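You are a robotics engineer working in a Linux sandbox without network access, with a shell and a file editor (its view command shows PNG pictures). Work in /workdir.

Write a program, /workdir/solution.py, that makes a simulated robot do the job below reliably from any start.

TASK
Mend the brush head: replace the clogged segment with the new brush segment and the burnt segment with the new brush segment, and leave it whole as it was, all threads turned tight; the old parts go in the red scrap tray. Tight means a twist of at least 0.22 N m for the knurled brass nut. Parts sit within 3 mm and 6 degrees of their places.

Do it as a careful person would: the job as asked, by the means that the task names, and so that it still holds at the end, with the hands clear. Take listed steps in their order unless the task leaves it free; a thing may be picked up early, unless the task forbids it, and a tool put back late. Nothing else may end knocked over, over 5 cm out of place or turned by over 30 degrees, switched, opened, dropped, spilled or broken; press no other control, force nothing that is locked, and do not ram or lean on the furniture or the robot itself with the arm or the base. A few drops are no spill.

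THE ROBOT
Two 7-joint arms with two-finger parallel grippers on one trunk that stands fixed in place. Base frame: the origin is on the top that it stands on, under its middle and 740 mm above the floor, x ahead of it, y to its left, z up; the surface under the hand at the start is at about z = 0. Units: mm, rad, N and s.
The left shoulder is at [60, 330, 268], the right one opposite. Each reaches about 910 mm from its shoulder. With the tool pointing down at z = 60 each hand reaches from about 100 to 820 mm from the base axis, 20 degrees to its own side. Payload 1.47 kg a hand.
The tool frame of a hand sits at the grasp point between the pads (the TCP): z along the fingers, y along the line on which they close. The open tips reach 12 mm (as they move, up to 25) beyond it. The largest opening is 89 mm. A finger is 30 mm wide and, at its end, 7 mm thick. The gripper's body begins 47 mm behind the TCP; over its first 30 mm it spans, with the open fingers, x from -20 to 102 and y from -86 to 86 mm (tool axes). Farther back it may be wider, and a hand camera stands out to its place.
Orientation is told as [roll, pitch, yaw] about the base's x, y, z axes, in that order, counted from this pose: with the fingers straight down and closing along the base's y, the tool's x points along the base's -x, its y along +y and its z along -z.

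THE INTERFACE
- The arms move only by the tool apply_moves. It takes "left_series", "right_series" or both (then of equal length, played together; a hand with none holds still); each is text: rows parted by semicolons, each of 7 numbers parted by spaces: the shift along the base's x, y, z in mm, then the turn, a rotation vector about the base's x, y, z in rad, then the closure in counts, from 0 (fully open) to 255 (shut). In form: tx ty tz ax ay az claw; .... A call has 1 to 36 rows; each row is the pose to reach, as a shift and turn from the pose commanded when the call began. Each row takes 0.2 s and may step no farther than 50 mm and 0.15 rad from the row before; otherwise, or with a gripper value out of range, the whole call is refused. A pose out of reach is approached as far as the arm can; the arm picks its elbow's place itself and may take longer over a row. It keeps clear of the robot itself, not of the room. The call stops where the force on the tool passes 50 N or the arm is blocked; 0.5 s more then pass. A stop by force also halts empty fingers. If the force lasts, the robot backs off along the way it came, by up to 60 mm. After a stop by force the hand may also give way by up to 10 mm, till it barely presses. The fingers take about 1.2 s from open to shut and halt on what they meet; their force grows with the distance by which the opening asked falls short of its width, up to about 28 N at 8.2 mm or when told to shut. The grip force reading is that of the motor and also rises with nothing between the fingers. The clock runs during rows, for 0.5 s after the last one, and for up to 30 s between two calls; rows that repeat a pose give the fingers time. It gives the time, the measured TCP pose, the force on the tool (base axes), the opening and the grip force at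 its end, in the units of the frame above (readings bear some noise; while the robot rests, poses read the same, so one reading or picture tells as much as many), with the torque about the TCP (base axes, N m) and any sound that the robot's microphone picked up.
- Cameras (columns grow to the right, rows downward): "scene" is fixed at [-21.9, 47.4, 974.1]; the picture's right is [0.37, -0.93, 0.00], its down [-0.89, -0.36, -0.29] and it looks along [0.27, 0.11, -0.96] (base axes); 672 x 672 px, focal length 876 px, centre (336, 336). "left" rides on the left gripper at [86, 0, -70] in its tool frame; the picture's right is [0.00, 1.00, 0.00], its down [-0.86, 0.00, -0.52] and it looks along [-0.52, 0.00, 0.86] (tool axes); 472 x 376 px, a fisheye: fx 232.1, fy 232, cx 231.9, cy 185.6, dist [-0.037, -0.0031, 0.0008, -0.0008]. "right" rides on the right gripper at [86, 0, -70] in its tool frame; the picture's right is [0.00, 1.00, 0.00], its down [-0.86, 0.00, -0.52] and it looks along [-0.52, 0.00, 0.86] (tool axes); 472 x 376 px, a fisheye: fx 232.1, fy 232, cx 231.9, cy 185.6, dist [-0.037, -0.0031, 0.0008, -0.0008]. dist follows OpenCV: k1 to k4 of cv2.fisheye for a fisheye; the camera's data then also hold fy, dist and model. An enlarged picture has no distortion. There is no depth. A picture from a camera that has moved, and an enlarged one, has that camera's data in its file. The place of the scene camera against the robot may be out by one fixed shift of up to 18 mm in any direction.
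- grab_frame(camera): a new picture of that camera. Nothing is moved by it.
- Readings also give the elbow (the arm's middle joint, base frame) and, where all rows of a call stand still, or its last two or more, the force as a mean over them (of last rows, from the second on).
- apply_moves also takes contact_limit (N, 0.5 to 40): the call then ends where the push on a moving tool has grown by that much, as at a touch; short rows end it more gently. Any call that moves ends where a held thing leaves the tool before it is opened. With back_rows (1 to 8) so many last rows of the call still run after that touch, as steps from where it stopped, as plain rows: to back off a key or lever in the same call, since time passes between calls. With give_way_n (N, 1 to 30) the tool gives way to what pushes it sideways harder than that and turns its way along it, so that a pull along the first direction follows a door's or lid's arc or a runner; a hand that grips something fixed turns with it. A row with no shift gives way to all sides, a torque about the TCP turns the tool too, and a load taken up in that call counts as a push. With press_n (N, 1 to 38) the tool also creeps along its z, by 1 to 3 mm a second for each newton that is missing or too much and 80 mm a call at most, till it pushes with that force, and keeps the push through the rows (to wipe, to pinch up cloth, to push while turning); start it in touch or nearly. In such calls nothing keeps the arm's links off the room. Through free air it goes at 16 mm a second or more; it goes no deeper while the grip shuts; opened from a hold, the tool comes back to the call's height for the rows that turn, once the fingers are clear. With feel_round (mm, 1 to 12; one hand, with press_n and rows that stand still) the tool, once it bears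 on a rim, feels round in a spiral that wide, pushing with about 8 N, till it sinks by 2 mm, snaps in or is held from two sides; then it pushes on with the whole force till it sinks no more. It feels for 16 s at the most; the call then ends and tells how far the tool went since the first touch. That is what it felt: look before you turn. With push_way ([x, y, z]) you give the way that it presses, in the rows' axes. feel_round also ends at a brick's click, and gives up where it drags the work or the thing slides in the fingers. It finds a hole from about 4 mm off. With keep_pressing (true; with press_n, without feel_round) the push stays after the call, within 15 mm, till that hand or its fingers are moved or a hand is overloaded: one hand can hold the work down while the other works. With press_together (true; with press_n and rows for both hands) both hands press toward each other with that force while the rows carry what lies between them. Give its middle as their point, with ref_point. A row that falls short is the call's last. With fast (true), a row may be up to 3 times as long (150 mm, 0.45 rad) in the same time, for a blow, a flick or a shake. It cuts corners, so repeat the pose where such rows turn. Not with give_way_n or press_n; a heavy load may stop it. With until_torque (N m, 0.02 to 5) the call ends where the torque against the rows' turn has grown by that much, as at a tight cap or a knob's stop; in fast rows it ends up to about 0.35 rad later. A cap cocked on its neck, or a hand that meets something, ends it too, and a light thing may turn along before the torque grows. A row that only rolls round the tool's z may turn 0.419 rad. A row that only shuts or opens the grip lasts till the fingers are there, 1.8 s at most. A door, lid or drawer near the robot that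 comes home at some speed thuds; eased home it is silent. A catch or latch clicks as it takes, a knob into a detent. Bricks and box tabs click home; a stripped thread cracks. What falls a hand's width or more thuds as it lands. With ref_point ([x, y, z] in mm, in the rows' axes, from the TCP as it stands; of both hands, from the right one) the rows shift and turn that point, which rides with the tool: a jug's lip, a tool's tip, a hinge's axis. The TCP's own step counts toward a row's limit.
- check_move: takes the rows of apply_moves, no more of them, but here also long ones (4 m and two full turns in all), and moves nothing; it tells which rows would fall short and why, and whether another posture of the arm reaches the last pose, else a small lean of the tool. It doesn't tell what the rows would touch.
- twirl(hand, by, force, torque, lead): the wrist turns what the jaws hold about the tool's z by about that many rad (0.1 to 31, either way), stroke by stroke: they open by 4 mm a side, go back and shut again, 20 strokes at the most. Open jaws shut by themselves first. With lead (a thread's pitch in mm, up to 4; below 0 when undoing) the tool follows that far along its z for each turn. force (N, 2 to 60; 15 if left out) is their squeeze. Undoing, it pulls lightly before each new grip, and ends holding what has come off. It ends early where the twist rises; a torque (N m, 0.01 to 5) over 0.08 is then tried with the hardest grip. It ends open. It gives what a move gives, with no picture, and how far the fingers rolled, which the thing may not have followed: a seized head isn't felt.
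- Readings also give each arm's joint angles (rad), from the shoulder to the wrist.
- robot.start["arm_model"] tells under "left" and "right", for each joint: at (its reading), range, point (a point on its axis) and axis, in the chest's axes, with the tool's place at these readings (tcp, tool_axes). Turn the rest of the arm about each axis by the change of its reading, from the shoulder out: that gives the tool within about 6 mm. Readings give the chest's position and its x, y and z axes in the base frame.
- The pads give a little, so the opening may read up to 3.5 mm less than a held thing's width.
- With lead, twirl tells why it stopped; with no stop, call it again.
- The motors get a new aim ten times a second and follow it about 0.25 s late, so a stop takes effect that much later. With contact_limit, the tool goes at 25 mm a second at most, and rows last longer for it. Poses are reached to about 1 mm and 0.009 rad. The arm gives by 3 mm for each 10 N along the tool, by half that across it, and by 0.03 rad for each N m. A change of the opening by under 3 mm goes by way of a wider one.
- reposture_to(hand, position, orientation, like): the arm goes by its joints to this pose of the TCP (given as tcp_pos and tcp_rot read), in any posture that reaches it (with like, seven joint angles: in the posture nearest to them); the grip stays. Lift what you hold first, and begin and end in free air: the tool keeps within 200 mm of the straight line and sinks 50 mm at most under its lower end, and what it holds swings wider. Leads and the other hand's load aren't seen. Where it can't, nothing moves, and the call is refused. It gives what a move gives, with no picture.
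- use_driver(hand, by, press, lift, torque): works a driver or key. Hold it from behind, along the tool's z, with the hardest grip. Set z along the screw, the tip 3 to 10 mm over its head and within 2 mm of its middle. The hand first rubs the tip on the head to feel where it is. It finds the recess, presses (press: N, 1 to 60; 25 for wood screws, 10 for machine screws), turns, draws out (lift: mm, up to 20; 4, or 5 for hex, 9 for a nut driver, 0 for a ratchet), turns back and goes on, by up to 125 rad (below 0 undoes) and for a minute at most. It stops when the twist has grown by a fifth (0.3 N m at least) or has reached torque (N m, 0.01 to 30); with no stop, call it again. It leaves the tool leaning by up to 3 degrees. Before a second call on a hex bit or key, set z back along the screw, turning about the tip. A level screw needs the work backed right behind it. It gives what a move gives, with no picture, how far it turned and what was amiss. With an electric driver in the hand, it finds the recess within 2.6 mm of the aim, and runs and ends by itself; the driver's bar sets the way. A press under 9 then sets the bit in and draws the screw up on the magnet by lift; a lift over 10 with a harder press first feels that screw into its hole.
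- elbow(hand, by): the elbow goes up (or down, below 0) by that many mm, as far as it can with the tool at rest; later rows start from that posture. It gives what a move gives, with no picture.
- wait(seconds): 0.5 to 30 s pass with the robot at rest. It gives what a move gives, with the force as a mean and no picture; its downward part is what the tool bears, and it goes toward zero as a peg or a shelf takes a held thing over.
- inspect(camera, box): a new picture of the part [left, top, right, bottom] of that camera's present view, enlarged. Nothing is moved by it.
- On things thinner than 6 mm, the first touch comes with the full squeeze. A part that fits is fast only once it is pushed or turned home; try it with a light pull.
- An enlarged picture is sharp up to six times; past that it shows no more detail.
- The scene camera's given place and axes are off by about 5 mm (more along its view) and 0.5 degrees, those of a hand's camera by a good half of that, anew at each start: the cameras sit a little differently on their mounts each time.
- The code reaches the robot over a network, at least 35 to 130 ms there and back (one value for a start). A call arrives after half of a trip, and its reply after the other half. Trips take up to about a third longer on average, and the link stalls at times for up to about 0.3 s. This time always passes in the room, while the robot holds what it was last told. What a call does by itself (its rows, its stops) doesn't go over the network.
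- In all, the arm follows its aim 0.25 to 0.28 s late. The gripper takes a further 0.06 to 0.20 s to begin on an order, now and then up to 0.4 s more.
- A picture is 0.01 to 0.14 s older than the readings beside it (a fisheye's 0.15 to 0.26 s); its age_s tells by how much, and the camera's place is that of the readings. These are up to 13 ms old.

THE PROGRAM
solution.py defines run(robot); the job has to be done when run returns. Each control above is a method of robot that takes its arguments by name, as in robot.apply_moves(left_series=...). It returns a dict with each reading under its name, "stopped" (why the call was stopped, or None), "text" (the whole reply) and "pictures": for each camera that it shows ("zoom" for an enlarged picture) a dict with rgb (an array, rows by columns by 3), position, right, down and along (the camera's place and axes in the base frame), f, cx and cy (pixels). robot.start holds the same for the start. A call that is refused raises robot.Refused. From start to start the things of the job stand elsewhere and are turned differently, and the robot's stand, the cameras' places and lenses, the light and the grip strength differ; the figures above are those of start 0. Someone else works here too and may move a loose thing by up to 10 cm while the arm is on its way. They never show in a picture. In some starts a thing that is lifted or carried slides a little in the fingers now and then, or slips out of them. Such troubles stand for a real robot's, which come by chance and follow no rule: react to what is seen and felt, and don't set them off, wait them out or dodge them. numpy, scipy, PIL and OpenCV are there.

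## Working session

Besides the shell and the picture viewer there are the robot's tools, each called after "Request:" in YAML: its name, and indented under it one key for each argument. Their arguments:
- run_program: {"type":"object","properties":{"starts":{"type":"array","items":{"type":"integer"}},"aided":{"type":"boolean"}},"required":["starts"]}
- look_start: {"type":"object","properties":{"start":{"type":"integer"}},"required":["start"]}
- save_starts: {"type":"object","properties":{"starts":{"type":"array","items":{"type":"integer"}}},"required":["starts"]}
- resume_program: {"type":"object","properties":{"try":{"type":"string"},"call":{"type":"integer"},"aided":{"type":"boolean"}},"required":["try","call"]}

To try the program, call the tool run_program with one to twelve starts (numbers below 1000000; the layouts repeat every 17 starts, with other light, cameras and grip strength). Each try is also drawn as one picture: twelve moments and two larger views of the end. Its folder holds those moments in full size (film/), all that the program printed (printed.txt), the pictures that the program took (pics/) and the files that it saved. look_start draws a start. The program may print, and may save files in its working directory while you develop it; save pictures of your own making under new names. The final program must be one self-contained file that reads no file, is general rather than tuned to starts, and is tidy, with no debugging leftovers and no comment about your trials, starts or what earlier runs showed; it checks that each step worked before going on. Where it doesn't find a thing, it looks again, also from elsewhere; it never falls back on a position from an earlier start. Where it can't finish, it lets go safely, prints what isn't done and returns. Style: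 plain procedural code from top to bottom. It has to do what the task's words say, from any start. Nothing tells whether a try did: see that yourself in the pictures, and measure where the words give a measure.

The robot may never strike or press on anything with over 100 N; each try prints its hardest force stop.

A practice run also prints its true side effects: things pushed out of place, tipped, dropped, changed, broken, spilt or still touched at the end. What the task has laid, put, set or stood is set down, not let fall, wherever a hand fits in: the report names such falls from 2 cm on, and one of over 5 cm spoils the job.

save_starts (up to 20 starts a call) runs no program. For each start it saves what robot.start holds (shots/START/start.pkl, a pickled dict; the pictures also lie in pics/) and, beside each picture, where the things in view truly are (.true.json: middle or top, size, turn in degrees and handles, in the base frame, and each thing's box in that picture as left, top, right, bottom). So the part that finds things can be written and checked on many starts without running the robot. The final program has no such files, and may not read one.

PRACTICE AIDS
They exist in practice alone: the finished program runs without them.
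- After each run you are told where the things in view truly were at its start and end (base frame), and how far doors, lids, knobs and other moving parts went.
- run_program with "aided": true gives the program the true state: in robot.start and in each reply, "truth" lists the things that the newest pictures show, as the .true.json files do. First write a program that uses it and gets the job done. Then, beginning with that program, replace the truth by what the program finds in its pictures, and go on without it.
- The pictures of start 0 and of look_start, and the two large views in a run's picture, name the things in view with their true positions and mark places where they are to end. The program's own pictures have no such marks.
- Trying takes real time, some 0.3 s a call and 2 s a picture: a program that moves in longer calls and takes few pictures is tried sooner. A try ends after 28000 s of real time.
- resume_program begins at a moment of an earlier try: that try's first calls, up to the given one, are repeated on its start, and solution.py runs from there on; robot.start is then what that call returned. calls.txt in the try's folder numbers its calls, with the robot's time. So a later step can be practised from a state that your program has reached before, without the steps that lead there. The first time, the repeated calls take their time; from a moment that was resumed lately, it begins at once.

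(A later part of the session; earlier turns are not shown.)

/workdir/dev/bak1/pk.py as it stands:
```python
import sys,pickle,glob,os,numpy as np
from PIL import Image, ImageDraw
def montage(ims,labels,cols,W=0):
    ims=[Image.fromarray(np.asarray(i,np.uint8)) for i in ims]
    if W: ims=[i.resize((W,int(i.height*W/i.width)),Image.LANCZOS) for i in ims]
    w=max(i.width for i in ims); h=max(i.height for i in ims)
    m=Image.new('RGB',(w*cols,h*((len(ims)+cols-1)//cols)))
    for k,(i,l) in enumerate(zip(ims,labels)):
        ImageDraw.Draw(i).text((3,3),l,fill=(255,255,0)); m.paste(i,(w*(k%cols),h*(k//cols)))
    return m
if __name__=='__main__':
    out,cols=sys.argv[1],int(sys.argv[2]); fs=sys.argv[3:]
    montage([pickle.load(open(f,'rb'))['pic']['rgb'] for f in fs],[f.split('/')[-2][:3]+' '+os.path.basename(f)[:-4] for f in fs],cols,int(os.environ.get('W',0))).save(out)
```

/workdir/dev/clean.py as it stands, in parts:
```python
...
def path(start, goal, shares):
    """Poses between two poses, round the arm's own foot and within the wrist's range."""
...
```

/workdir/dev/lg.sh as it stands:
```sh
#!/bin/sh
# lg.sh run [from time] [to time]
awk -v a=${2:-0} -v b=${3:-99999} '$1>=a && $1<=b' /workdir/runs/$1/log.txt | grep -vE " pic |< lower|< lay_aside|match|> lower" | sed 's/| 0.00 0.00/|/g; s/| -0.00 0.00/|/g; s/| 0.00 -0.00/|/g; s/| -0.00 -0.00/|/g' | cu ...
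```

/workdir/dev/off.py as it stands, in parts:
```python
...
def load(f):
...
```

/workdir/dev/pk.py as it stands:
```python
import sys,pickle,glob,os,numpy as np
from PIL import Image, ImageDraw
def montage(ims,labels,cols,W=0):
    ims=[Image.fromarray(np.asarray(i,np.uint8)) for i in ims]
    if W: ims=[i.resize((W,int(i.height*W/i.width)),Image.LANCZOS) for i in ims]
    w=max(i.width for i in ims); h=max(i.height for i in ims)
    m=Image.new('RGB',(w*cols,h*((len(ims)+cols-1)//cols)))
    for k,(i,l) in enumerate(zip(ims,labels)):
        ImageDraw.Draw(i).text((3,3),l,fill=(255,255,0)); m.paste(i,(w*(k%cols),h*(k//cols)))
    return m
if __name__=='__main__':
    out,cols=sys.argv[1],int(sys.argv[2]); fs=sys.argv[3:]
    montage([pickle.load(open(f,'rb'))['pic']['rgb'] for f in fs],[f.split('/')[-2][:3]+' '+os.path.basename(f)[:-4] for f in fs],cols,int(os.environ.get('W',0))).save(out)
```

Request:
run_program:
  starts: [122,123,124,125,126,127,128,129,130,131,132,133]

```text
start 122: the program ran to its end; ended at 762 s after 406 calls; force stops 0; side effects: none; picture: runs/063_start122/film.png
truly, at the start (base frame, mm): brush segment middle [199.0, 99.0, 26.0], turned 158.0 degrees; brush segment middle [317.0, 220.0, 72.0], turned -30.0 degrees; brush segment middle [317.0, 280.0, 72.0], turned 30.0 degrees; brush segment middle [265.0, 310.0, 72.0], turned 90.0 degrees; brush segment middle [325.0, 101.0, 26.0], turned 48.0 degrees; brush segment middle [213.0, 220.0, 72.0], turned -150.0 degrees; clamp disc middle [265.0, 250.0, 63.0], turned -90.0 degrees; steel washer middle [265.0, 250.0, 76.0], turned -90.0 degrees; knurled brass nut middle [265.0, 250.0, 88.0], turned -90.0 degrees; clogged segment middle [265.0, 190.0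, 72.0], turned -90.0 degrees; burnt segment middle [213.0, 280.0, 72.0], turned 150.0 degrees; red scrap tray top [299.0, 402.0, 4.0], turned 161.0 degrees; leaflet middle [514.0, 250.0, 133.0], turned -90.0 degrees; scrap tray middle [299.0, 402.0, 18.0], turned 161.0 degrees; thread paste tin middle [535.0, -220.0, 35.0], turned -95.0 degrees; dust mask box middle [535.0, 730.0, 35.0], turned -84.0 degrees
truly, at the end (base frame, mm): brush segment middle [213.0, 280.0, 72.0], turned 151.0 degrees; brush segment middle [317.0, 220.0, 72.0], turned -29.0 degrees; brush segment middle [317.0, 280.0, 72.0], turned 30.0 degrees; brush segment middle [265.0, 310.0, 72.0], turned 91.0 degrees; brush segment middle [265.0, 190.0, 72.0], turned -89.0 degrees; brush segment middle [214.0, 220.0, 72.0], turned -150.0 degrees; clamp disc middle [265.0, 250.0, 63.0], turned -87.0 degrees; steel washer middle [265.0, 250.0, 76.0], turned -79.0 degrees; knurled brass nut middle [265.0, 250.0, 88.0], turned 68.0 degrees; clogged segment middle [335.0, 384.0, 30.0], turned -111.0 degrees; burnt segment middle [265.0, 411.0, 30.0], turned 159.0 degrees; red scrap tray top [299.0, 402.0, 4.0], turned 161.0 degrees; scrap tray middle [299.0, 402.0, 18.0], turned 161.0 degrees; leaflet middle [514.0, 250.0, 133.0], turned -90.0 degrees
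The nut is tight, with a twist of 0.41 N m.
sim time 762

start 123: the program ran to its end; ended at 682 s after 365 calls; force stops 0; side effects: none; picture: runs/063_start123/film.png
truly, at the start (base frame, mm): brush segment middle [269.0, 170.0, 26.0], turned -28.0 degrees; brush segment middle [415.0, 38.0, 72.0], turned -75.0 degrees; brush segment middle [457.0, 80.0, 72.0], turned -15.0 degrees; brush segment middle [442.0, 138.0, 72.0], turned 45.0 degrees; brush segment middle [289.0, -157.0, 26.0], turned 42.0 degrees; brush segment middle [342.0, 111.0, 72.0], turned 165.0 degrees; clamp disc middle [400.0, 95.0, 63.0], turned -135.0 degrees; steel washer middle [400.0, 95.0, 76.0], turned -135.0 degrees; knurled brass nut middle [400.0, 95.0, 88.0], turned -135.0 degrees; clogged segment middle [357.0, 53.0, 72.0], turned -135.0 degrees; burnt segment middle [384.0, 153.0, 72.0], turned 105.0 degrees; red scrap tray top [569.0, 237.0, 4.0], turned -135.0 degrees; leaflet middle [555.0, -61.0, 133.0], turned -131.0 degrees; scrap tray middle [569.0, 237.0, 18.0], turned -135.0 degrees
truly, at the end (base frame, mm): brush segment middle [357.0, 53.0, 72.0], turned -134.0 degrees; brush segment middle [415.0, 38.0, 72.0], turned -74.0 degrees; brush segment middle [457.0, 80.0, 72.0], turned -14.0 degrees; brush segment middle [442.0, 138.0, 72.0], turned 46.0 degrees; brush segment middle [384.0, 153.0, 72.0], turned 106.0 degrees; brush segment middle [342.0, 111.0, 72.0], turned 166.0 degrees; clamp disc middle [400.0, 96.0, 63.0], turned -124.0 degrees; steel washer middle [399.0, 96.0, 76.0], turned -140.0 degrees; knurled brass nut middle [400.0, 95.0, 88.0], turned -2.0 degrees; clogged segment middle [542.0, 208.0, 30.0], turned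 -135.0 degrees; burnt segment middle [593.0, 260.0, 30.0], turned -135.0 degrees; red scrap tray top [569.0, 237.0, 4.0], turned -135.0 degrees; leaflet middle [555.0, -61.0, 133.0], turned -131.0 degrees; scrap tray middle [569.0, 237.0, 18.0], turned -135.0 degrees
The nut is tight, with a twist of 0.35 N m.
sim time 682

start 124: the program ran to its end; ended at 654 s after 332 calls; force stops 0; side effects: none; picture: runs/063_start124/film.png
truly, at the start (base frame, mm): brush segment middle [385.0, -21.0, 26.0], turned 2.0 degrees; brush segment middle [450.0, 73.0, 72.0], turned -75.0 degrees; brush segment middle [493.0, 115.0, 72.0], turned -15.0 degrees; brush segment middle [477.0, 173.0, 72.0], turned 45.0 degrees; brush segment middle [229.0, -139.0, 26.0], turned -12.0 degrees; brush segment middle [377.0, 146.0, 72.0], turned 165.0 degrees; clamp disc middle [435.0, 131.0, 63.0], turned -135.0 degrees; steel washer middle [435.0, 131.0, 76.0], turned -135.0 degrees; knurled brass nut middle [435.0, 131.0, 88.0], turned -135.0 degrees; clogged segment middle [393.0, 88.0, 72.0], turned -135.0 degrees; burnt segment middle [419.0, 189.0, 72.0], turned 105.0 degrees; red scrap tray top [605.0, 272.0, 4.0], turned -135.0 degrees; leaflet middle [536.0, -95.0, 133.0], turned -132.0 degrees; scrap tray middle [605.0, 272.0, 18.0], turned -135.0 degrees; thread paste tin middle [293.0, -392.0, 35.0], turned -140.0 degrees
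truly, at the end (base frame, mm): brush segment middle [393.0, 88.0, 72.0], turned -135.0 degrees; brush segment middle [450.0, 73.0, 72.0], turned -74.0 degrees; brush segment middle [493.0, 115.0, 72.0], turned -14.0 degrees; brush segment middle [477.0, 173.0, 72.0], turned 45.0 degrees; brush segment middle [419.0, 189.0, 72.0], turned 106.0 degrees; brush segment middle [377.0, 146.0, 72.0], turned 166.0 degrees; clamp disc middle [435.0, 131.0, 63.0], turned -140.0 degrees; steel washer middle [435.0, 130.0, 76.0], turned -140.0 degrees; knurled brass nut middle [435.0, 131.0, 88.0], turned 62.0 degrees; clogged segment middle [577.0, 245.0, 30.0], turned -135.0 degrees; burnt segment middle [628.0, 295.0, 30.0], turned -135.0 degrees; red scrap tray top [605.0, 272.0, 4.0], turned -135.0 degrees; leaflet middle [536.0, -95.0, 133.0], turned -132.0 degrees; scrap tray middle [605.0, 272.0, 18.0], turned -135.0 degrees
The nut is tight, with a twist of 0.28 N m.
sim time 654

start 125: the program ran to its end; ended at 642 s after 332 calls; force stops 0; side effects: none; picture: runs/063_start125/film.png
truly, at the start (base frame, mm): brush segment middle [274.0, -38.0, 26.0], turned -159.0 degrees; brush segment middle [380.0, 2.0, 72.0], turned -75.0 degrees; brush segment middle [422.0, 45.0, 72.0], turned -15.0 degrees; brush segment middle [406.0, 103.0, 72.0], turned 45.0 degrees; brush segment middle [216.0, -95.0, 26.0], turned 103.0 degrees; brush segment middle [306.0, 76.0, 72.0], turned 165.0 degrees; clamp disc middle [364.0, 60.0, 63.0], turned -135.0 degrees; steel washer middle [364.0, 60.0, 76.0], turned -135.0 degrees; knurled brass nut middle [364.0, 60.0, 88.0], turned -135.0 degrees; clogged segment middle [322.0, 18.0, 72.0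], turned -135.0 degrees; burnt segment middle [349.0, 118.0, 72.0], turned 105.0 degrees; red scrap tray top [534.0, 202.0, 4.0], turned -135.0 degrees; leaflet middle [534.0, -127.0, 133.0], turned -135.0 degrees; scrap tray middle [534.0, 202.0, 18.0], turned -135.0 degrees
truly, at the end (base frame, mm): brush segment middle [322.0, 18.0, 72.0], turned -134.0 degrees; brush segment middle [380.0, 2.0, 72.0], turned -74.0 degrees; brush segment middle [422.0, 45.0, 72.0], turned -14.0 degrees; brush segment middle [406.0, 102.0, 72.0], turned 46.0 degrees; brush segment middle [349.0, 118.0, 72.0], turned 106.0 degrees; brush segment middle [306.0, 75.0, 72.0], turned 166.0 degrees; clamp disc middle [364.0, 60.0, 63.0], turned -138.0 degrees; steel washer middle [364.0, 60.0, 76.0], turned -115.0 degrees; knurled brass nut middle [364.0, 60.0, 88.0], turned -67.0 degrees; clogged segment middle [505.0, 173.0, 30.0], turned -135.0 degrees; burnt segment middle [559.0, 227.0, 30.0], turned -135.0 degrees; red scrap tray top [534.0, 202.0, 4.0], turned -135.0 degrees; leaflet middle [534.0, -127.0, 133.0], turned -135.0 degrees; scrap tray middle [534.0, 202.0, 18.0], turned -135.0 degrees
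The nut is tight, with a twist of 0.37 N m.
sim time 642

start 126: the program ran to its end; ended at 674 s after 360 calls; force stops 0; side effects: none; picture: runs/063_start126/film.png
truly, at the start (base frame, mm): brush segment middle [495.0, 65.0, 26.0], turned -17.0 degrees; brush segment middle [380.0, 2.0, 72.0], turned -75.0 degrees; brush segment middle [422.0, 45.0, 72.0], turned -15.0 degrees; brush segment middle [406.0, 103.0, 72.0], turned 45.0 degrees; brush segment middle [215.0, -56.0, 26.0], turned -109.0 degrees; brush segment middle [306.0, 76.0, 72.0], turned 165.0 degrees; clamp disc middle [364.0, 60.0, 63.0], turned -135.0 degrees; steel washer middle [364.0, 60.0, 76.0], turned -135.0 degrees; knurled brass nut middle [364.0, 60.0, 88.0], turned -135.0 degrees; clogged segment middle [322.0, 18.0, 72.0], turned -135.0 degrees; burnt segment middle [349.0, 118.0, 72.0], turned 105.0 degrees; red scrap tray top [534.0, 202.0, 4.0], turned -135.0 degrees; leaflet middle [538.0, -110.0, 133.0], turned -133.0 degrees; scrap tray middle [534.0, 202.0, 18.0], turned -135.0 degrees
truly, at the end (base frame, mm): brush segment middle [349.0, 118.0, 72.0], turned 106.0 degrees; brush segment middle [380.0, 2.0, 72.0], turned -74.0 degrees; brush segment middle [422.0, 45.0, 72.0], turned -14.0 degrees; brush segment middle [406.0, 102.0, 72.0], turned 46.0 degrees; brush segment middle [322.0, 18.0, 72.0], turned -135.0 degrees; brush segment middle [306.0, 76.0, 72.0], turned 166.0 degrees; clamp disc middle [364.0, 60.0, 63.0], turned -138.0 degrees; steel washer middle [364.0, 61.0, 76.0], turned -146.0 degrees; knurled brass nut middle [364.0, 60.0, 88.0], turned 52.0 degrees; clogged segment middle [506.0, 172.0, 30.0], turned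 -135.0 degrees; burnt segment middle [557.0, 224.0, 30.0], turned -135.0 degrees; red scrap tray top [534.0, 202.0, 4.0], turned -135.0 degrees; leaflet middle [538.0, -110.0, 133.0], turned -133.0 degrees; scrap tray middle [534.0, 202.0, 18.0], turned -135.0 degrees
The nut is tight, with a twist of 0.39 N m.
sim time 674

start 127: the program ran to its end; ended at 756 s after 379 calls; force stops 0; side effects: none; picture: runs/063_start127/film.png
truly, at the start (base frame, mm): brush segment middle [175.0, 109.0, 26.0], turned 39.0 degrees; brush segment middle [309.0, -68.0, 72.0], turned -75.0 degrees; brush segment middle [351.0, -26.0, 72.0], turned -15.0 degrees; brush segment middle [336.0, 32.0, 72.0], turned 45.0 degrees; brush segment middle [164.0, -59.0, 26.0], turned -85.0 degrees; brush segment middle [236.0, 5.0, 72.0], turned 165.0 degrees; clamp disc middle [293.0, -11.0, 63.0], turned -135.0 degrees; knurled brass nut middle [293.0, -11.0, 88.0], turned -135.0 degrees; clogged segment middle [251.0, -53.0, 72.0], turned -135.0 degrees; burnt segment middle [278.0, 47.0, 72.0], turned 105.0 degrees; red scrap tray top [463.0, 131.0, 4.0], turned -135.0 degrees; leaflet middle [492.0, -158.0, 133.0], turned -132.0 degrees; scrap tray middle [463.0, 131.0, 18.0], turned -135.0 degrees
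truly, at the end (base frame, mm): brush segment middle [175.0, 109.0, 26.0], turned 39.0 degrees; brush segment middle [309.0, -68.0, 72.0], turned -75.0 degrees; brush segment middle [351.0, -26.0, 72.0], turned -15.0 degrees; brush segment middle [336.0, 32.0, 72.0], turned 45.0 degrees; brush segment middle [164.0, -59.0, 26.0], turned -85.0 degrees; brush segment middle [236.0, 5.0, 72.0], turned 165.0 degrees; clamp disc middle [357.0, 253.0, 9.0], turned -100.0 degrees; knurled brass nut middle [284.0, 164.0, 8.0], turned -27.0 degrees; clogged segment middle [251.0, -53.0, 72.0], turned -135.0 degrees; burnt segment middle [278.0, 47.0, 72.0], turned 105.0 degrees; red scrap tray top [463.0, 131.0, 4.0], turned -135.0 degrees; scrap tray middle [463.0, 131.0, 18.0], turned -135.0 degrees; leaflet middle [492.0, -158.0, 133.0], turned -132.0 degrees; dust mask box middle [824.0, 138.0, 35.0], turned -129.0 degrees
Looking again, as the washer slipped out of the fingers.
Making room, as the washer could not be found and picked up.
Making room, as the washer could not be found and picked up.
Stopped: the washer could not be found and picked up. Not done: take off nut, washer and clamp disc; replace the clogged segment; replace the burnt segment; put disc, washer and nut back and turn the nut tight; put the old segments in the scrap tray.
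sim time 756

start 128: the program ran to its end; ended at 741 s after 428 calls; force stops 0; side effects: none; picture: runs/063_start128/film.png
truly, at the start (base frame, mm): brush segment middle [229.0, -219.0, 26.0], turned -105.0 degrees; brush segment middle [422.0, -115.0, 72.0], turned 15.0 degrees; brush segment middle [380.0, -73.0, 72.0], turned 75.0 degrees; brush segment middle [322.0, -88.0, 72.0], turned 135.0 degrees; brush segment middle [375.0, -262.0, 26.0], turned 168.0 degrees; brush segment middle [349.0, -189.0, 72.0], turned -105.0 degrees; clamp disc middle [364.0, -131.0, 63.0], turned -45.0 degrees; steel washer middle [364.0, -131.0, 76.0], turned -45.0 degrees; knurled brass nut middle [364.0, -131.0, 88.0], turned -45.0 degrees; clogged segment middle [407.0, -173.0, 72.0], turned -45.0 degrees; burnt segment middle [306.0, -146.0, 72.0], turned -165.0 degrees; red scrap tray top [223.0, 39.0, 4.0], turned -45.0 degrees; leaflet middle [558.0, 2.0, 133.0], turned -51.0 degrees; scrap tray middle [223.0, 39.0, 18.0], turned -45.0 degrees
truly, at the end (base frame, mm): brush segment middle [306.0, -146.0, 72.0], turned -164.0 degrees; brush segment middle [422.0, -115.0, 72.0], turned 15.0 degrees; brush segment middle [380.0, -73.0, 72.0], turned 76.0 degrees; brush segment middle [322.0, -89.0, 72.0], turned 136.0 degrees; brush segment middle [406.0, -173.0, 72.0], turned -44.0 degrees; brush segment middle [349.0, -189.0, 72.0], turned -104.0 degrees; clamp disc middle [364.0, -131.0, 63.0], turned -34.0 degrees; steel washer middle [364.0, -131.0, 76.0], turned -33.0 degrees; knurled brass nut middle [364.0, -131.0, 88.0], turned 50.0 degrees; clogged segment middle [251.0, 10.0, 30.0], turned -45.0 degrees; burnt segment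 middle [199.0, 63.0, 30.0], turned -45.0 degrees; red scrap tray top [223.0, 39.0, 4.0], turned -45.0 degrees; leaflet middle [558.0, 2.0, 133.0], turned -51.0 degrees; scrap tray middle [223.0, 39.0, 18.0], turned -45.0 degrees
Looking again, as the clamp disc slipped out of the fingers.
The nut is tight, with a twist of 0.40 N m.
sim time 741

start 129: the program ran to its end; ended at 727 s after 388 calls; force stops 0; side effects: none; picture: runs/063_start129/film.png
truly, at the start (base frame, mm): brush segment middle [214.0, -22.0, 26.0], turned -162.0 degrees; brush segment middle [450.0, 73.0, 72.0], turned -75.0 degrees; brush segment middle [493.0, 115.0, 72.0], turned -15.0 degrees; brush segment middle [477.0, 173.0, 72.0], turned 45.0 degrees; brush segment middle [192.0, 138.0, 26.0], turned -60.0 degrees; brush segment middle [377.0, 146.0, 72.0], turned 165.0 degrees; clamp disc middle [435.0, 131.0, 63.0], turned -135.0 degrees; steel washer middle [435.0, 131.0, 76.0], turned -135.0 degrees; knurled brass nut middle [435.0, 131.0, 88.0], turned -135.0 degrees; clogged segment middle [393.0, 88.0, 72.0], turned -135.0 degrees; burnt segment middle [419.0, 189.0, 72.0], turned 105.0 degrees; red scrap tray top [605.0, 272.0, 4.0], turned -135.0 degrees; leaflet middle [607.0, -24.0, 133.0], turned -141.0 degrees; scrap tray middle [605.0, 272.0, 18.0], turned -135.0 degrees
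truly, at the end (base frame, mm): brush segment middle [419.0, 189.0, 72.0], turned 106.0 degrees; brush segment middle [450.0, 73.0, 72.0], turned -74.0 degrees; brush segment middle [493.0, 115.0, 72.0], turned -14.0 degrees; brush segment middle [477.0, 173.0, 72.0], turned 46.0 degrees; brush segment middle [393.0, 89.0, 72.0], turned -134.0 degrees; brush segment middle [377.0, 146.0, 72.0], turned 166.0 degrees; clamp disc middle [435.0, 130.0, 63.0], turned -125.0 degrees; steel washer middle [435.0, 131.0, 76.0], turned -147.0 degrees; knurled brass nut middle [435.0, 131.0, 88.0], turned -144.0 degrees; clogged segment middle [576.0, 245.0, 30.0], turned -135.0 degrees; burnt segment middle [628.0, 297.0, 30.0], turned -135.0 degrees; red scrap tray top [605.0, 272.0, 4.0], turned -135.0 degrees; leaflet middle [607.0, -24.0, 133.0], turned -141.0 degrees; scrap tray middle [605.0, 272.0, 18.0], turned -135.0 degrees
Looking again, as the brass nut slipped out of the fingers.
The nut is tight, with a twist of 0.37 N m.
sim time 727

start 130: the program ran to its end; ended at 658 s after 362 calls; force stops 0; side effects: none; picture: runs/063_start130/film.png
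truly, at the start (base frame, mm): brush segment middle [292.0, 69.0, 26.0], turned -108.0 degrees; brush segment middle [450.0, 73.0, 72.0], turned -75.0 degrees; brush segment middle [493.0, 115.0, 72.0], turned -15.0 degrees; brush segment middle [477.0, 173.0, 72.0], turned 45.0 degrees; brush segment middle [282.0, -142.0, 26.0], turned -107.0 degrees; brush segment middle [377.0, 146.0, 72.0], turned 165.0 degrees; clamp disc middle [435.0, 131.0, 63.0], turned -135.0 degrees; steel washer middle [435.0, 131.0, 76.0], turned -135.0 degrees; knurled brass nut middle [435.0, 131.0, 88.0], turned -135.0 degrees; clogged segment middle [393.0, 88.0, 72.0], turned -135.0 degrees; burnt segment middle [419.0, 189.0, 72.0], turned 105.0 degrees; red scrap tray top [526.0, 259.0, 4.0], turned 164.0 degrees; scrap tray middle [526.0, 259.0, 18.0], turned 164.0 degrees; leaflet middle [645.0, 20.0, 133.0], turned -131.0 degrees
truly, at the end (base frame, mm): brush segment middle [393.0, 88.0, 72.0], turned -135.0 degrees; brush segment middle [450.0, 73.0, 72.0], turned -74.0 degrees; brush segment middle [493.0, 115.0, 72.0], turned -14.0 degrees; brush segment middle [477.0, 173.0, 72.0], turned 46.0 degrees; brush segment middle [419.0, 189.0, 72.0], turned 106.0 degrees; brush segment middle [377.0, 146.0, 72.0], turned 166.0 degrees; clamp disc middle [435.0, 130.0, 63.0], turned -95.0 degrees; steel washer middle [435.0, 131.0, 76.0], turned -147.0 degrees; knurled brass nut middle [435.0, 131.0, 88.0], turned -58.0 degrees; clogged segment middle [568.0, 248.0, 30.0], turned 165.0 degrees; burnt segment middle [493.0, 266.0, 30.0], turned -105.0 degrees; red scrap tray top [526.0, 259.0, 4.0], turned 164.0 degrees; leaflet middle [645.0, 20.0, 133.0], turned -131.0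 degrees; scrap tray middle [526.0, 259.0, 18.0], turned 164.0 degrees
The nut is tight, with a twist of 0.36 N m.
sim time 658

start 131: the program ran to its end; ended at 697 s after 385 calls; force stops 0; side effects: none; picture: runs/063_start131/film.png
truly, at the start (base frame, mm): brush segment middle [223.0, -116.0, 26.0], turned 132.0 degrees; brush segment middle [422.0, -115.0, 72.0], turned 15.0 degrees; brush segment middle [380.0, -73.0, 72.0], turned 75.0 degrees; brush segment middle [322.0, -88.0, 72.0], turned 135.0 degrees; brush segment middle [422.0, -275.0, 26.0], turned -179.0 degrees; brush segment middle [349.0, -189.0, 72.0], turned -105.0 degrees; clamp disc middle [364.0, -131.0, 63.0], turned -45.0 degrees; steel washer middle [364.0, -131.0, 76.0], turned -45.0 degrees; knurled brass nut middle [364.0, -131.0, 88.0], turned -45.0 degrees; clogged segment middle [407.0, -173.0, 72.0], turned -45.0 degrees; burnt segment middle [306.0, -146.0, 72.0], turned -165.0 degrees; red scrap tray top [223.0, 39.0, 4.0], turned -45.0 degrees; leaflet middle [576.0, -12.0, 133.0], turned -44.0 degrees; scrap tray middle [223.0, 39.0, 18.0], turned -45.0 degrees
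truly, at the end (base frame, mm): brush segment middle [306.0, -146.0, 72.0], turned -164.0 degrees; brush segment middle [422.0, -115.0, 72.0], turned 16.0 degrees; brush segment middle [380.0, -73.0, 72.0], turned 76.0 degrees; brush segment middle [322.0, -89.0, 72.0], turned 136.0 degrees; brush segment middle [406.0, -173.0, 72.0], turned -44.0 degrees; brush segment middle [349.0, -188.0, 72.0], turned -104.0 degrees; clamp disc middle [364.0, -130.0, 63.0], turned -34.0 degrees; steel washer middle [364.0, -131.0, 76.0], turned -47.0 degrees; knurled brass nut middle [364.0, -131.0, 88.0], turned 20.0 degrees; clogged segment middle [251.0, 11.0, 30.0], turned -45.0 degrees; burnt segment middle [199.0, 63.0, 30.0], turned -45.0 degrees; red scrap tray top [223.0, 39.0, 4.0], turned -45.0 degrees; leaflet middle [576.0, -12.0, 133.0], turned -44.0 degrees; scrap tray middle [223.0, 39.0, 18.0], turned -45.0 degrees
The nut is tight, with a twist of 0.36 N m.
sim time 697

start 132: the program ran to its end; ended at 715 s after 382 calls; force stops 0; side effects: none; picture: runs/063_start132/film.png
truly, at the start (base frame, mm): brush segment middle [303.0, 198.0, 26.0], turned -162.0 degrees; brush segment middle [415.0, 38.0, 72.0], turned -75.0 degrees; brush segment middle [457.0, 80.0, 72.0], turned -15.0 degrees; brush segment middle [442.0, 138.0, 72.0], turned 45.0 degrees; brush segment middle [283.0, -59.0, 26.0], turned 70.0 degrees; brush segment middle [342.0, 111.0, 72.0], turned 165.0 degrees; clamp disc middle [400.0, 95.0, 63.0], turned -135.0 degrees; steel washer middle [400.0, 95.0, 76.0], turned -135.0 degrees; knurled brass nut middle [400.0, 95.0, 88.0], turned -135.0 degrees; clogged segment middle [357.0, 53.0, 72.0],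 turned -135.0 degrees; burnt segment middle [384.0, 153.0, 72.0], turned 105.0 degrees; red scrap tray top [504.0, 213.0, 4.0], turned 150.0 degrees; leaflet middle [575.0, -80.0, 133.0], turned -135.0 degrees; scrap tray middle [504.0, 213.0, 18.0], turned 150.0 degrees
truly, at the end (base frame, mm): brush segment middle [384.0, 153.0, 72.0], turned 106.0 degrees; brush segment middle [415.0, 38.0, 72.0], turned -74.0 degrees; brush segment middle [457.0, 80.0, 72.0], turned -14.0 degrees; brush segment middle [442.0, 138.0, 72.0], turned 46.0 degrees; brush segment middle [357.0, 53.0, 72.0], turned -134.0 degrees; brush segment middle [342.0, 111.0, 72.0], turned 166.0 degrees; clamp disc middle [400.0, 95.0, 63.0], turned -102.0 degrees; steel washer middle [400.0, 96.0, 76.0], turned 175.0 degrees; knurled brass nut middle [400.0, 95.0, 88.0], turned -62.0 degrees; clogged segment middle [538.0, 195.0, 30.0], turned 150.0 degrees; burnt segment middle [476.0, 230.0, 30.0], turned -120.0 degrees; red scrap tray top [504.0, 213.0, 4.0], turned 150.0 degrees; leaflet middle [575.0, -80.0, 133.0], turned -135.0 degrees; scrap tray middle [504.0, 213.0, 18.0], turned 150.0 degrees
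Looking again, as the washer slipped out of the fingers.
The nut is tight, with a twist of 0.36 N m.
sim time 715

start 133: the program ran to its end; ended at 782 s after 410 calls; force stops 0; side effects: none; picture: runs/063_start133/film.png
truly, at the start (base frame, mm): brush segment middle [263.0, 123.0, 26.0], turned 25.0 degrees; brush segment middle [317.0, 220.0, 72.0], turned -30.0 degrees; brush segment middle [317.0, 280.0, 72.0], turned 30.0 degrees; brush segment middle [265.0, 310.0, 72.0], turned 90.0 degrees; brush segment middle [337.0, 80.0, 26.0], turned 170.0 degrees; brush segment middle [213.0, 220.0, 72.0], turned -150.0 degrees; clamp disc middle [265.0, 250.0, 63.0], turned -90.0 degrees; steel washer middle [265.0, 250.0, 76.0], turned -90.0 degrees; knurled brass nut middle [265.0, 250.0, 88.0], turned -90.0 degrees; clogged segment middle [265.0, 190.0, 72.0], turned -90.0 degrees; burnt segment middle [213.0, 280.0, 72.0], turned 150.0 degrees; red scrap tray top [285.0, 470.0, 4.0], turned -90.0 degrees; leaflet middle [497.0, 245.0, 133.0], turned -89.0 degrees; scrap tray middle [285.0, 470.0, 18.0], turned -90.0 degrees; thread paste tin middle [535.0, -220.0, 35.0], turned -95.0 degrees
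truly, at the end (base frame, mm): brush segment middle [265.0, 190.0, 72.0], turned -90.0 degrees; brush segment middle [317.0, 220.0, 72.0], turned -29.0 degrees; brush segment middle [317.0, 280.0, 72.0], turned 30.0 degrees; brush segment middle [265.0, 310.0, 72.0], turned 91.0 degrees; brush segment middle [213.0, 280.0, 72.0], turned 151.0 degrees; brush segment middle [214.0, 220.0, 72.0], turned -150.0 degrees; clamp disc middle [265.0, 250.0, 63.0], turned -87.0 degrees; steel washer middle [266.0, 250.0, 76.0], turned -80.0 degrees; knurled brass nut middle [265.0, 250.0, 88.0], turned 90.0 degrees; clogged segment middle [285.0, 511.0, 30.0], turned -90.0 degrees; burnt segment middle [287.0, 430.0, 30.0], turned -90.0 degrees; red scrap tray top [285.0, 470.0, 4.0], turned -90.0 degrees; scrap tray middle [285.0, 470.0, 18.0], turned -90.0 degrees; leaflet middle [497.0, 245.0, 133.0], turned -89.0 degrees
The nut is tight, with a twist of 0.46 N m.
sim time 782
```

```bash
cd /workdir; W=170 dev/lg.sh 063_start127 130 9999 | grep -v "go_to_best\|check_move" | head -70; grep " pic " runs/063_start127/log.txt | awk '{printf "%s:%s:%s ", $1,$3,$4}'; grep -c ELBOW runs/063*/log.txt | tr '\n' ' '; grep -h ELBOW runs/063*/log.txt | awk '$3>90' | head -20
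```

```text
  131  turn_nut 5.00 -> None z 89.55 tq -0.01 F [2.8, 2.2, 0.2] wrist 2.50
  132  feel 119.62 6.00 -> False z 119.90 F [0.2, -0.2, -1.8] op 34.00
  132 > lay_aside brass nut left
  144   feel 1.00 4.00 41 -> True z 26.00 F [0.1, -0.8, -0.6] op 34.00
  148   let_go brass nut bench [284.3 165.5 0.0 | -2.09]
  148 > pick_from_head washer
  159  feel 98.40 5.00 8 -> False z 97.80 F [-0.9, 0.2, 0.1] op 37.90
  161  close_on washer True op 28.10 [292.2 -10.4 97.9 | -0.00 -0.01 2.36] wrist 0.19
  161 > lay_aside washer left
  163  REPLY apply_moves {} stopped= stopped in row 17 (left hand): the held thing left the tool; the commanded pose is now the measured one | heard: thud
  167 ! lay_aside Dropped the washer slipped out of the fingers
  167 > go_after washer
  170  > look_on_head washer
  196   find_on_head washer None ()
  196 > pick_from_bench washer left
  196  > search washer
  201   fit_edges brightness [48.4 -3.6 0.0 | 0.00] -> [48.1 -3.8 0.0 | 0.00] agree 0.09 
  201   fit_edges brightness [49.4 -22.1 0.0 | 0.00] -> [48.1 -22.9 0.0 | 0.00] agree 0.10 
  201   fit_edges brightness [49.4 -21.6 0.0 | 0.00] -> [48.1 -22.5 0.0 | 0.00] agree 0.10 
  201   locate washer False [170.4 13.9 0.0 | 0.00] 
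  214   ELBOW 155.66 [262.1 119.6 260.0 | 4.00] (-127.00, 300.00, 497.00)
  214   REPLY elbow {'hand': 'left', 'by': 200} stopped= None | 
  230   ELBOW 145.82 [64.7 105.9 379.8 | -0.72] (203.00, 479.00, 482.00)
  230   REPLY elbow {'hand': 'left', 'by': 200} stopped= None | 
  249   fit_edges brightness [433.8 182.1 0.0 | 0.00] -> [434.3 177.4 0.0 | 0.00] agree 0.23 
  249   fit_edges brightness [386.1 131.6 0.0 | 0.00] -> [379.9 140.5 0.0 | 0.00] agree 0.06 
  249   fit_edges brightness [444.0 194.3 0.0 | 0.00] -> [445.1 188.8 0.0 | 0.00] agree 0.15 
  249   locate washer False [170.4 13.9 0.0 | 0.00] 
  267   locate washer False [170.4 13.9 0.0 | 0.00] 
  267   ELBOW 121.04 [108.2 96.9 170.1 | -0.72] (145.00, 519.00, 486.00)
  267   REPLY elbow {'hand': 'left', 'by': 200} stopped= None | 
  274   locate washer False [170.4 13.9 0.0 | 0.00] 
  276   locate washer False [170.4 13.9 0.0 | 0.00] 
  286   locate washer False [170.4 13.9 0.0 | 0.00] 
  288   locate washer False [170.4 13.9 0.0 | 0.00] 
  292   locate washer False [170.4 13.9 0.0 | 0.00] 
  292  < search False
  292  > take_turn right
  292   ELBOW 83.12 [257.3 205.1 170.0 | 4.78] (-47.00, 496.00, 493.00)
  298  > search washer
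  304   fit_edges brightness [37.4 -8.6 0.0 | 0.00] -> [43.2 1.5 0.0 | 0.00] agree 0.21 
  304   locate washer False [170.4 13.9 0.0 | 0.00] 
  312   ELBOW 69.24 [192.0 -124.5 260.1 | 1.73] (-94.00, -441.00, 494.00)
  322   locate washer False [170.4 13.9 0.0 | 0.00] 
  327   ELBOW 75.16 [191.9 -124.4 380.0 | 1.73] (-87.00, -419.00, 510.00)
  329   ELBOW 75.00 [192.2 -124.4 379.9 | 1.73] (-87.00, -419.00, 510.00)
  350   locate washer False [170.4 13.9 0.0 | 0.00] 
  352   locate washer False [170.4 13.9 0.0 | 0.00] 
  370   locate washer False [170.4 13.9 0.0 | 0.00] 
  370   ELBOW 241.13 [235.6 -199.4 169.9 | 0.94] (-188.00, -214.00, 385.00)
  370   REPLY elbow {'hand': 'right', 'by': 200} stopped= None | 
  379   locate washer False [170.4 13.9 0.0 | 0.00] 
  382   locate washer False [170.4 13.9 0.0 | 0.00] 
  386   locate washer False [170.4 13.9 0.0 | 0.00] 
  386  < search False
  386  > take_turn left
  400  > search washer
  404   fit_edges brightness [38.4 -6.6 0.0 | 0.00] -> [37.5 -6.2 0.0 | 0.00] agree 0.36 
  404   fit_edges brightness [37.4 35.4 0.0 | 0.00] -> [37.7 34.0 0.0 | 0.00] agree 0.10 
  404   locate washer False [170.4 13.9 0.0 | 0.00] 
  414   ELBOW 73.60 [285.9 92.9 259.9 | 3.74] (-58.00, 347.00, 541.00)
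  418   ELBOW 149.71 [196.1 151.5 380.1 | 4.53] (-144.00, 350.00, 481.00)
  418   REPLY elbow {'hand': 'left', 'by': 200} stopped= None | 
  436   locate washer False [170.4 13.9 0.0 | 0.00] 
  446   locate washer False [170.4 13.9 0.0 | 0.00] 
  449   locate washer False [170.4 13.9 0.0 | 0.00] 
  457   locate washer False [170.4 13.9 0.0 | 0.00] 
  457   ELBOW 50.80 [428.7 13.5 170.0 | 3.74] (94.00, 233.00, 549.00)
  459   locate washer False [170.4 13.9 0.0 | 0.00] 
  463   locate washer False [170.4 13.9 0.0 | 0.00] 
11:1:survey 21:2:survey 25:3:survey 32:4:survey 39:5:survey 183:6:look_on_head 189:7:look_on_head 196:8:look_on_head 201:9:look_closely 214:10:search 230:11:search 249:12:look_closely 252:13:search 267:14:look_closely 274:15:look_closely 276:16:look_closely 286:17:look_closely 288:18:look_closely 292:19:look_closely 304:20:look_closely 312:21:search 322:22:look_closely 327:23:search 329:24:search 350:25:look_closely 352:26:look_closely 370:27:look_closely 379:28:look_closely 382:29:look_closely 386:30:look_closely 404:31:look_closely 414:32:search 418:33:search 423:34:search 436:35:look_closely 446:36:look_closely 449:37:look_closely 457:38:look_closely 459:39:look_closely 463:40:look_closely 502:41:measure_pockets 509:42:look_on_head 516:43:look_on_head 523:44:look_on_head 528:45:look_closely 540:46:search 544:47:search 548:48:look_closely 550:49:look_closely 561:50:search 569:51:look_closely 572:52:look_closely 588:53:look_closely 592:54:look_closely 594:55:look_closely 604:56:look_closely 615:57:look_closely 618:58:search 624:59:look_closely 630:60:look_closely 634:61:look_closely 638:62:look_closely 654:63:look_closely 661:64:look_closely 677:65:look_closely 688:66:search 694:67:search 698:68:look_closely 701:69:look_closely 703:70:look_closely 714:71:search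 724:72:look_closely 727:73:look_closely 741:74:look_closely 743:75:look_closely 748:76:look_closely 754:77:look_closely runs/063_start122/log.txt:16 runs/063_start123/log.txt:9 runs/063_start124/log.txt:3 runs/063_start125/log.txt:3 runs/063_start126/log.txt:5 runs/063_start127/log.txt:28 runs/063_start128/log.txt:14 runs/063_start129/log.txt:5 runs/063_start130/log.txt:2 runs/063_start131/log.txt:6 runs/063_start132/log.txt:1 runs/063_start133/log.txt:17   260    ELBOW 97.11 [152.9 -61.8 162.1 | -0.00 0.00 3.14] (-69.00, -406.00, 526.00)
  703  ELBOW 158.08 [157.4 -64.3 161.9 | -0.00 0.00 3.14] (-87.00, 266.00, 521.00)
    7   ELBOW 223.81 [444.6 296.1 279.8 | 0.00 0.00 0.00] (108.00, 550.00, 466.00)
  276   ELBOW 132.12 [274.9 165.9 162.1 | -0.00 0.00 -0.52] (46.00, 507.00, 507.00)
  316  ELBOW 121.08 [277.9 255.8 162.3 | 0.00 -0.00 5.76] (-143.00, 271.00, 480.00)
  450   ELBOW 106.67 [200.3 78.6 162.2 | -0.00 0.00 1.96] (-85.00, 372.00, 524.00)
  425   ELBOW 118.38 [251.6 121.4 162.1 | 0.00 -0.00 2.36] (-99.00, 328.00, 517.00)
    7   ELBOW 113.34 [324.4 219.3 379.6 | 0.00 0.00 0.00] (2.00, 477.00, 522.00)
    7   ELBOW 91.40 [384.6 257.6 290.1 | 0.00 0.00 0.00] (-1.00, 437.00, 537.00)
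  214   ELBOW 155.66 [262.1 119.6 260.0 | 0.00 -0.00 4.00] (-127.00, 300.00, 497.00)
  230   ELBOW 145.82 [64.7 105.9 379.8 | 0.00 0.00 -0.72] (203.00, 479.00, 482.00)
  267   ELBOW 121.04 [108.2 96.9 170.1 | 0.00 -0.00 -0.72] (145.00, 519.00, 486.00)
  370   ELBOW 241.13 [235.6 -199.4 169.9 | -0.00 -0.00 0.94] (-188.00, -214.00, 385.00)
  418   ELBOW 149.71 [196.1 151.5 380.1 | -0.00 -0.00 4.53] (-144.00, 350.00, 481.00)
  463   ELBOW 124.01 [292.5 202.7 169.9 | 0.00 0.00 4.53] (8.00, 500.00, 504.00)
  528   ELBOW 104.96 [356.3 253.5 170.1 | 0.00 0.00 0.86] (-0.00, 454.00, 532.00)
  572   ELBOW 174.02 [224.6 184.4 169.9 | -0.00 0.00 4.78] (-181.00, 311.00, 442.00)
  634   ELBOW 188.15 [77.3 -54.9 170.1 | 0.00 0.00 6.44] (241.00, -447.00, 474.00)
  638   ELBOW 121.74 [135.2 -110.0 169.9 | 0.00 0.00 6.44] (119.00, -534.00, 479.00)
  724   ELBOW 93.34 [336.9 204.8 170.1 | -0.00 -0.00 4.53] (-60.00, 282.00, 535.00)
```

```bash
cd /workdir; R=runs/063_start127; W=470 python3 dev/pk.py pics/a.png 3 $R/s002* $R/s010* $R/s011* $R/s009* $R/s021* $R/s013*; grep -h "REPLY elbow" runs/063*/log.txt | cut -c1-200 | sort | uniq -c | sort -rn | head -5; grep -A3 "washer" $R/printed.txt | head; ls $R
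```

```text
      5     7   REPLY elbow {'hand': 'left', 'by': 200} stopped= None | 
      1   741   REPLY elbow {'hand': 'left', 'by': 200} stopped= None | 
      1   727   REPLY elbow {'hand': 'left', 'by': 200} stopped= None | 
      1   724   REPLY elbow {'hand': 'left', 'by': 200} stopped= None | 
      1   716  REPLY elbow {'hand': 'left', 'by': 200} stopped= None | 
Looking again, as the washer slipped out of the fingers.
Making room, as the washer could not be found and picked up.
Making room, as the washer could not be found and picked up.
Stopped: the washer could not be found and picked up. Not done: take off nut, washer and clamp disc; replace the clogged segment; replace the burnt segment; put disc, washer and nut back and turn the nut tight; put the old segments in the scrap tray.
sim time 756
calls.txt
film
film.png
log.txt
pics
printed.txt
s001_survey.pkl
s002_survey.pkl
s003_survey.pkl
s004_survey.pkl
s005_survey.pkl
s006_look_on_head.pkl
s007_look_on_head.pkl
s008_look_on_head.pkl
s009_look_closely.pkl
s010_search.pkl
s011_search.pkl
s012_look_closely.pkl
s013_search.pkl
s014_look_closely.pkl
s015_look_closely.pkl
s016_look_closely.pkl
s017_look_closely.pkl
s018_look_closely.pkl
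s019_look_closely.pkl
s020_look_closely.pkl
s021_search.pkl
s022_look_closely.pkl
s023_search.pkl
s024_search.pkl
s025_look_closely.pkl
s026_look_closely.pkl
s027_look_closely.pkl
s028_look_closely.pkl
s029_look_closely.pkl
s030_look_closely.pkl
s031_look_closely.pkl
s032_search.pkl
s033_search.pkl
s034_search.pkl
s035_look_closely.pkl
s036_look_closely.pkl
s037_look_closely.pkl
s038_look_closely.pkl
s039_look_closely.pkl
s040_look_closely.pkl
s041_measure_pockets.pkl
s042_look_on_head.pkl
s043_look_on_head.pkl
s044_look_on_head.pkl
s045_look_closely.pkl
s046_search.pkl
s047_search.pkl
s048_look_closely.pkl
s049_look_closely.pkl
s050_search.pkl
s051_look_closely.pkl
s052_look_closely.pkl
s053_look_closely.pkl
s054_look_closely.pkl
s055_look_closely.pkl
s056_look_closely.pkl
s057_look_closely.pkl
s058_search.pkl
s059_look_closely.pkl
s060_look_closely.pkl
s061_look_closely.pkl
s062_look_closely.pkl
s063_look_closely.pkl
s064_look_closely.pkl
s065_look_closely.pkl
s066_search.pkl
s067_search.pkl
s068_look_closely.pkl
s069_look_closely.pkl
s070_look_closely.pkl
s071_search.pkl
s072_look_closely.pkl
s073_look_closely.pkl
s074_look_closely.pkl
s075_look_closely.pkl
s076_look_closely.pkl
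s077_look_closely.pkl
solution.py
```

View /workdir/pics/a.png

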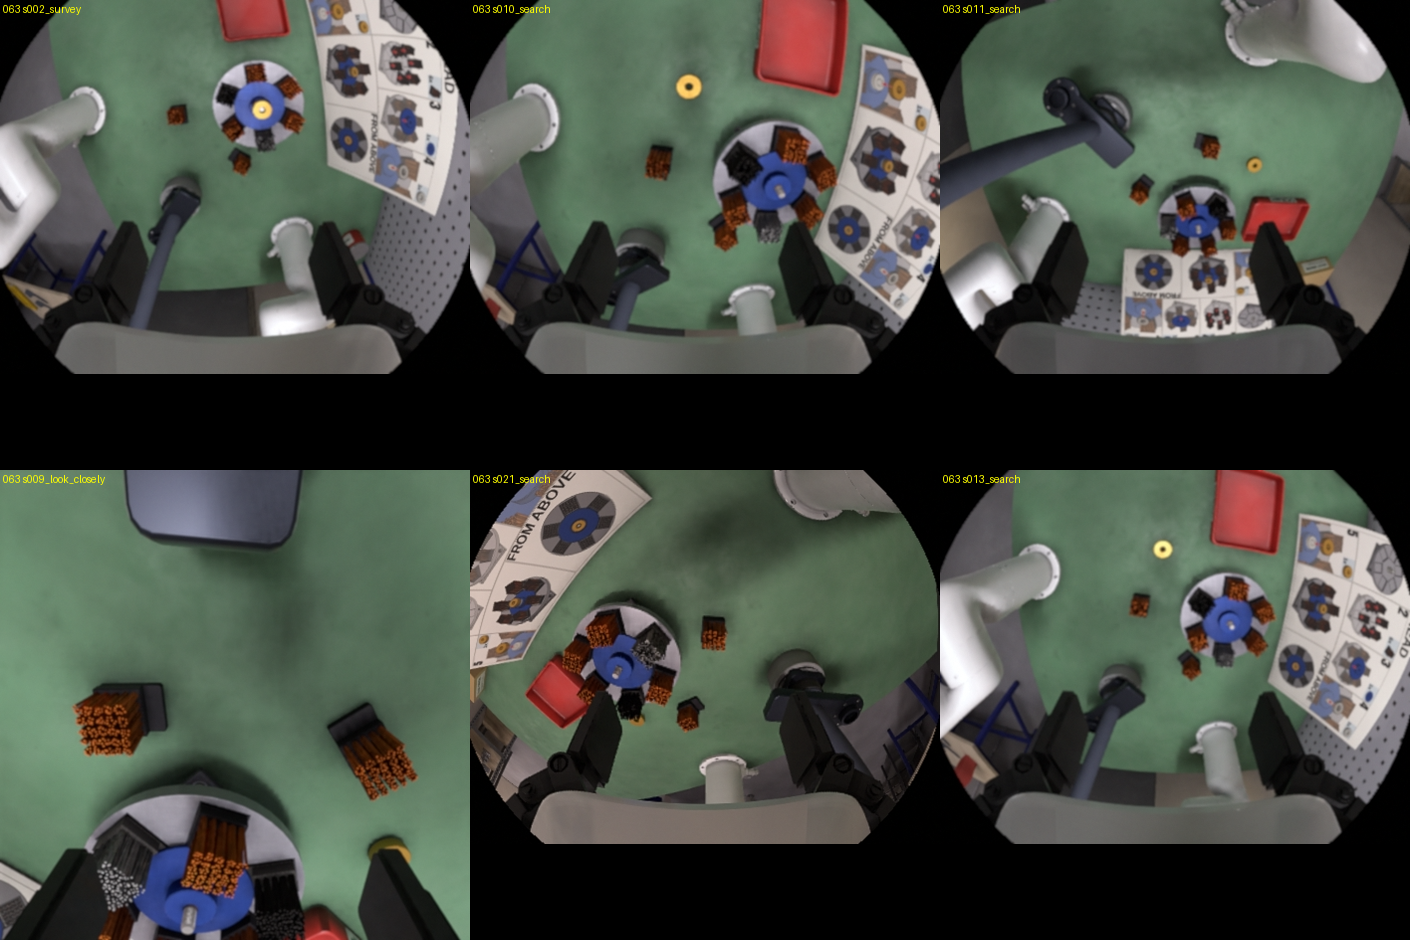

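```bash
cd /workdir; R=runs/063_start127; ls $R/film; python3 - <<'EOF'
import sys,glob,pickle; sys.path.insert(0,'dev')
from pk import montage
from PIL import Image
import numpy as np
fs=sorted(glob.glob('runs/063_start127/film/*.png'))
ims=[np.array(Image.open(f).convert('RGB'))[:,120:520] for f in fs[4:12]]
montage(ims,[f.split('/')[-1] for f in fs[4:12]],4).save('pics/a.png')
fs=[glob.glob('runs/063_start127/s%03d*'%n)[0] for n in (23,24,32,33,34,46,47,50,58,66,67,71)]
montage([pickle.load(open(f,'rb'))['pic']['rgb'][:330] for f in fs],[f.split('/')[-1] for f in fs],4).save('pics/b.png')
EOF
```

```text
00_0s.png
01_32s.png
02_72s.png
03_101s.png
04_126s.png
05_163s.png
06_247s.png
07_312s.png
08_390s.png
09_485s.png
10_673s.png
11_756s.png
```

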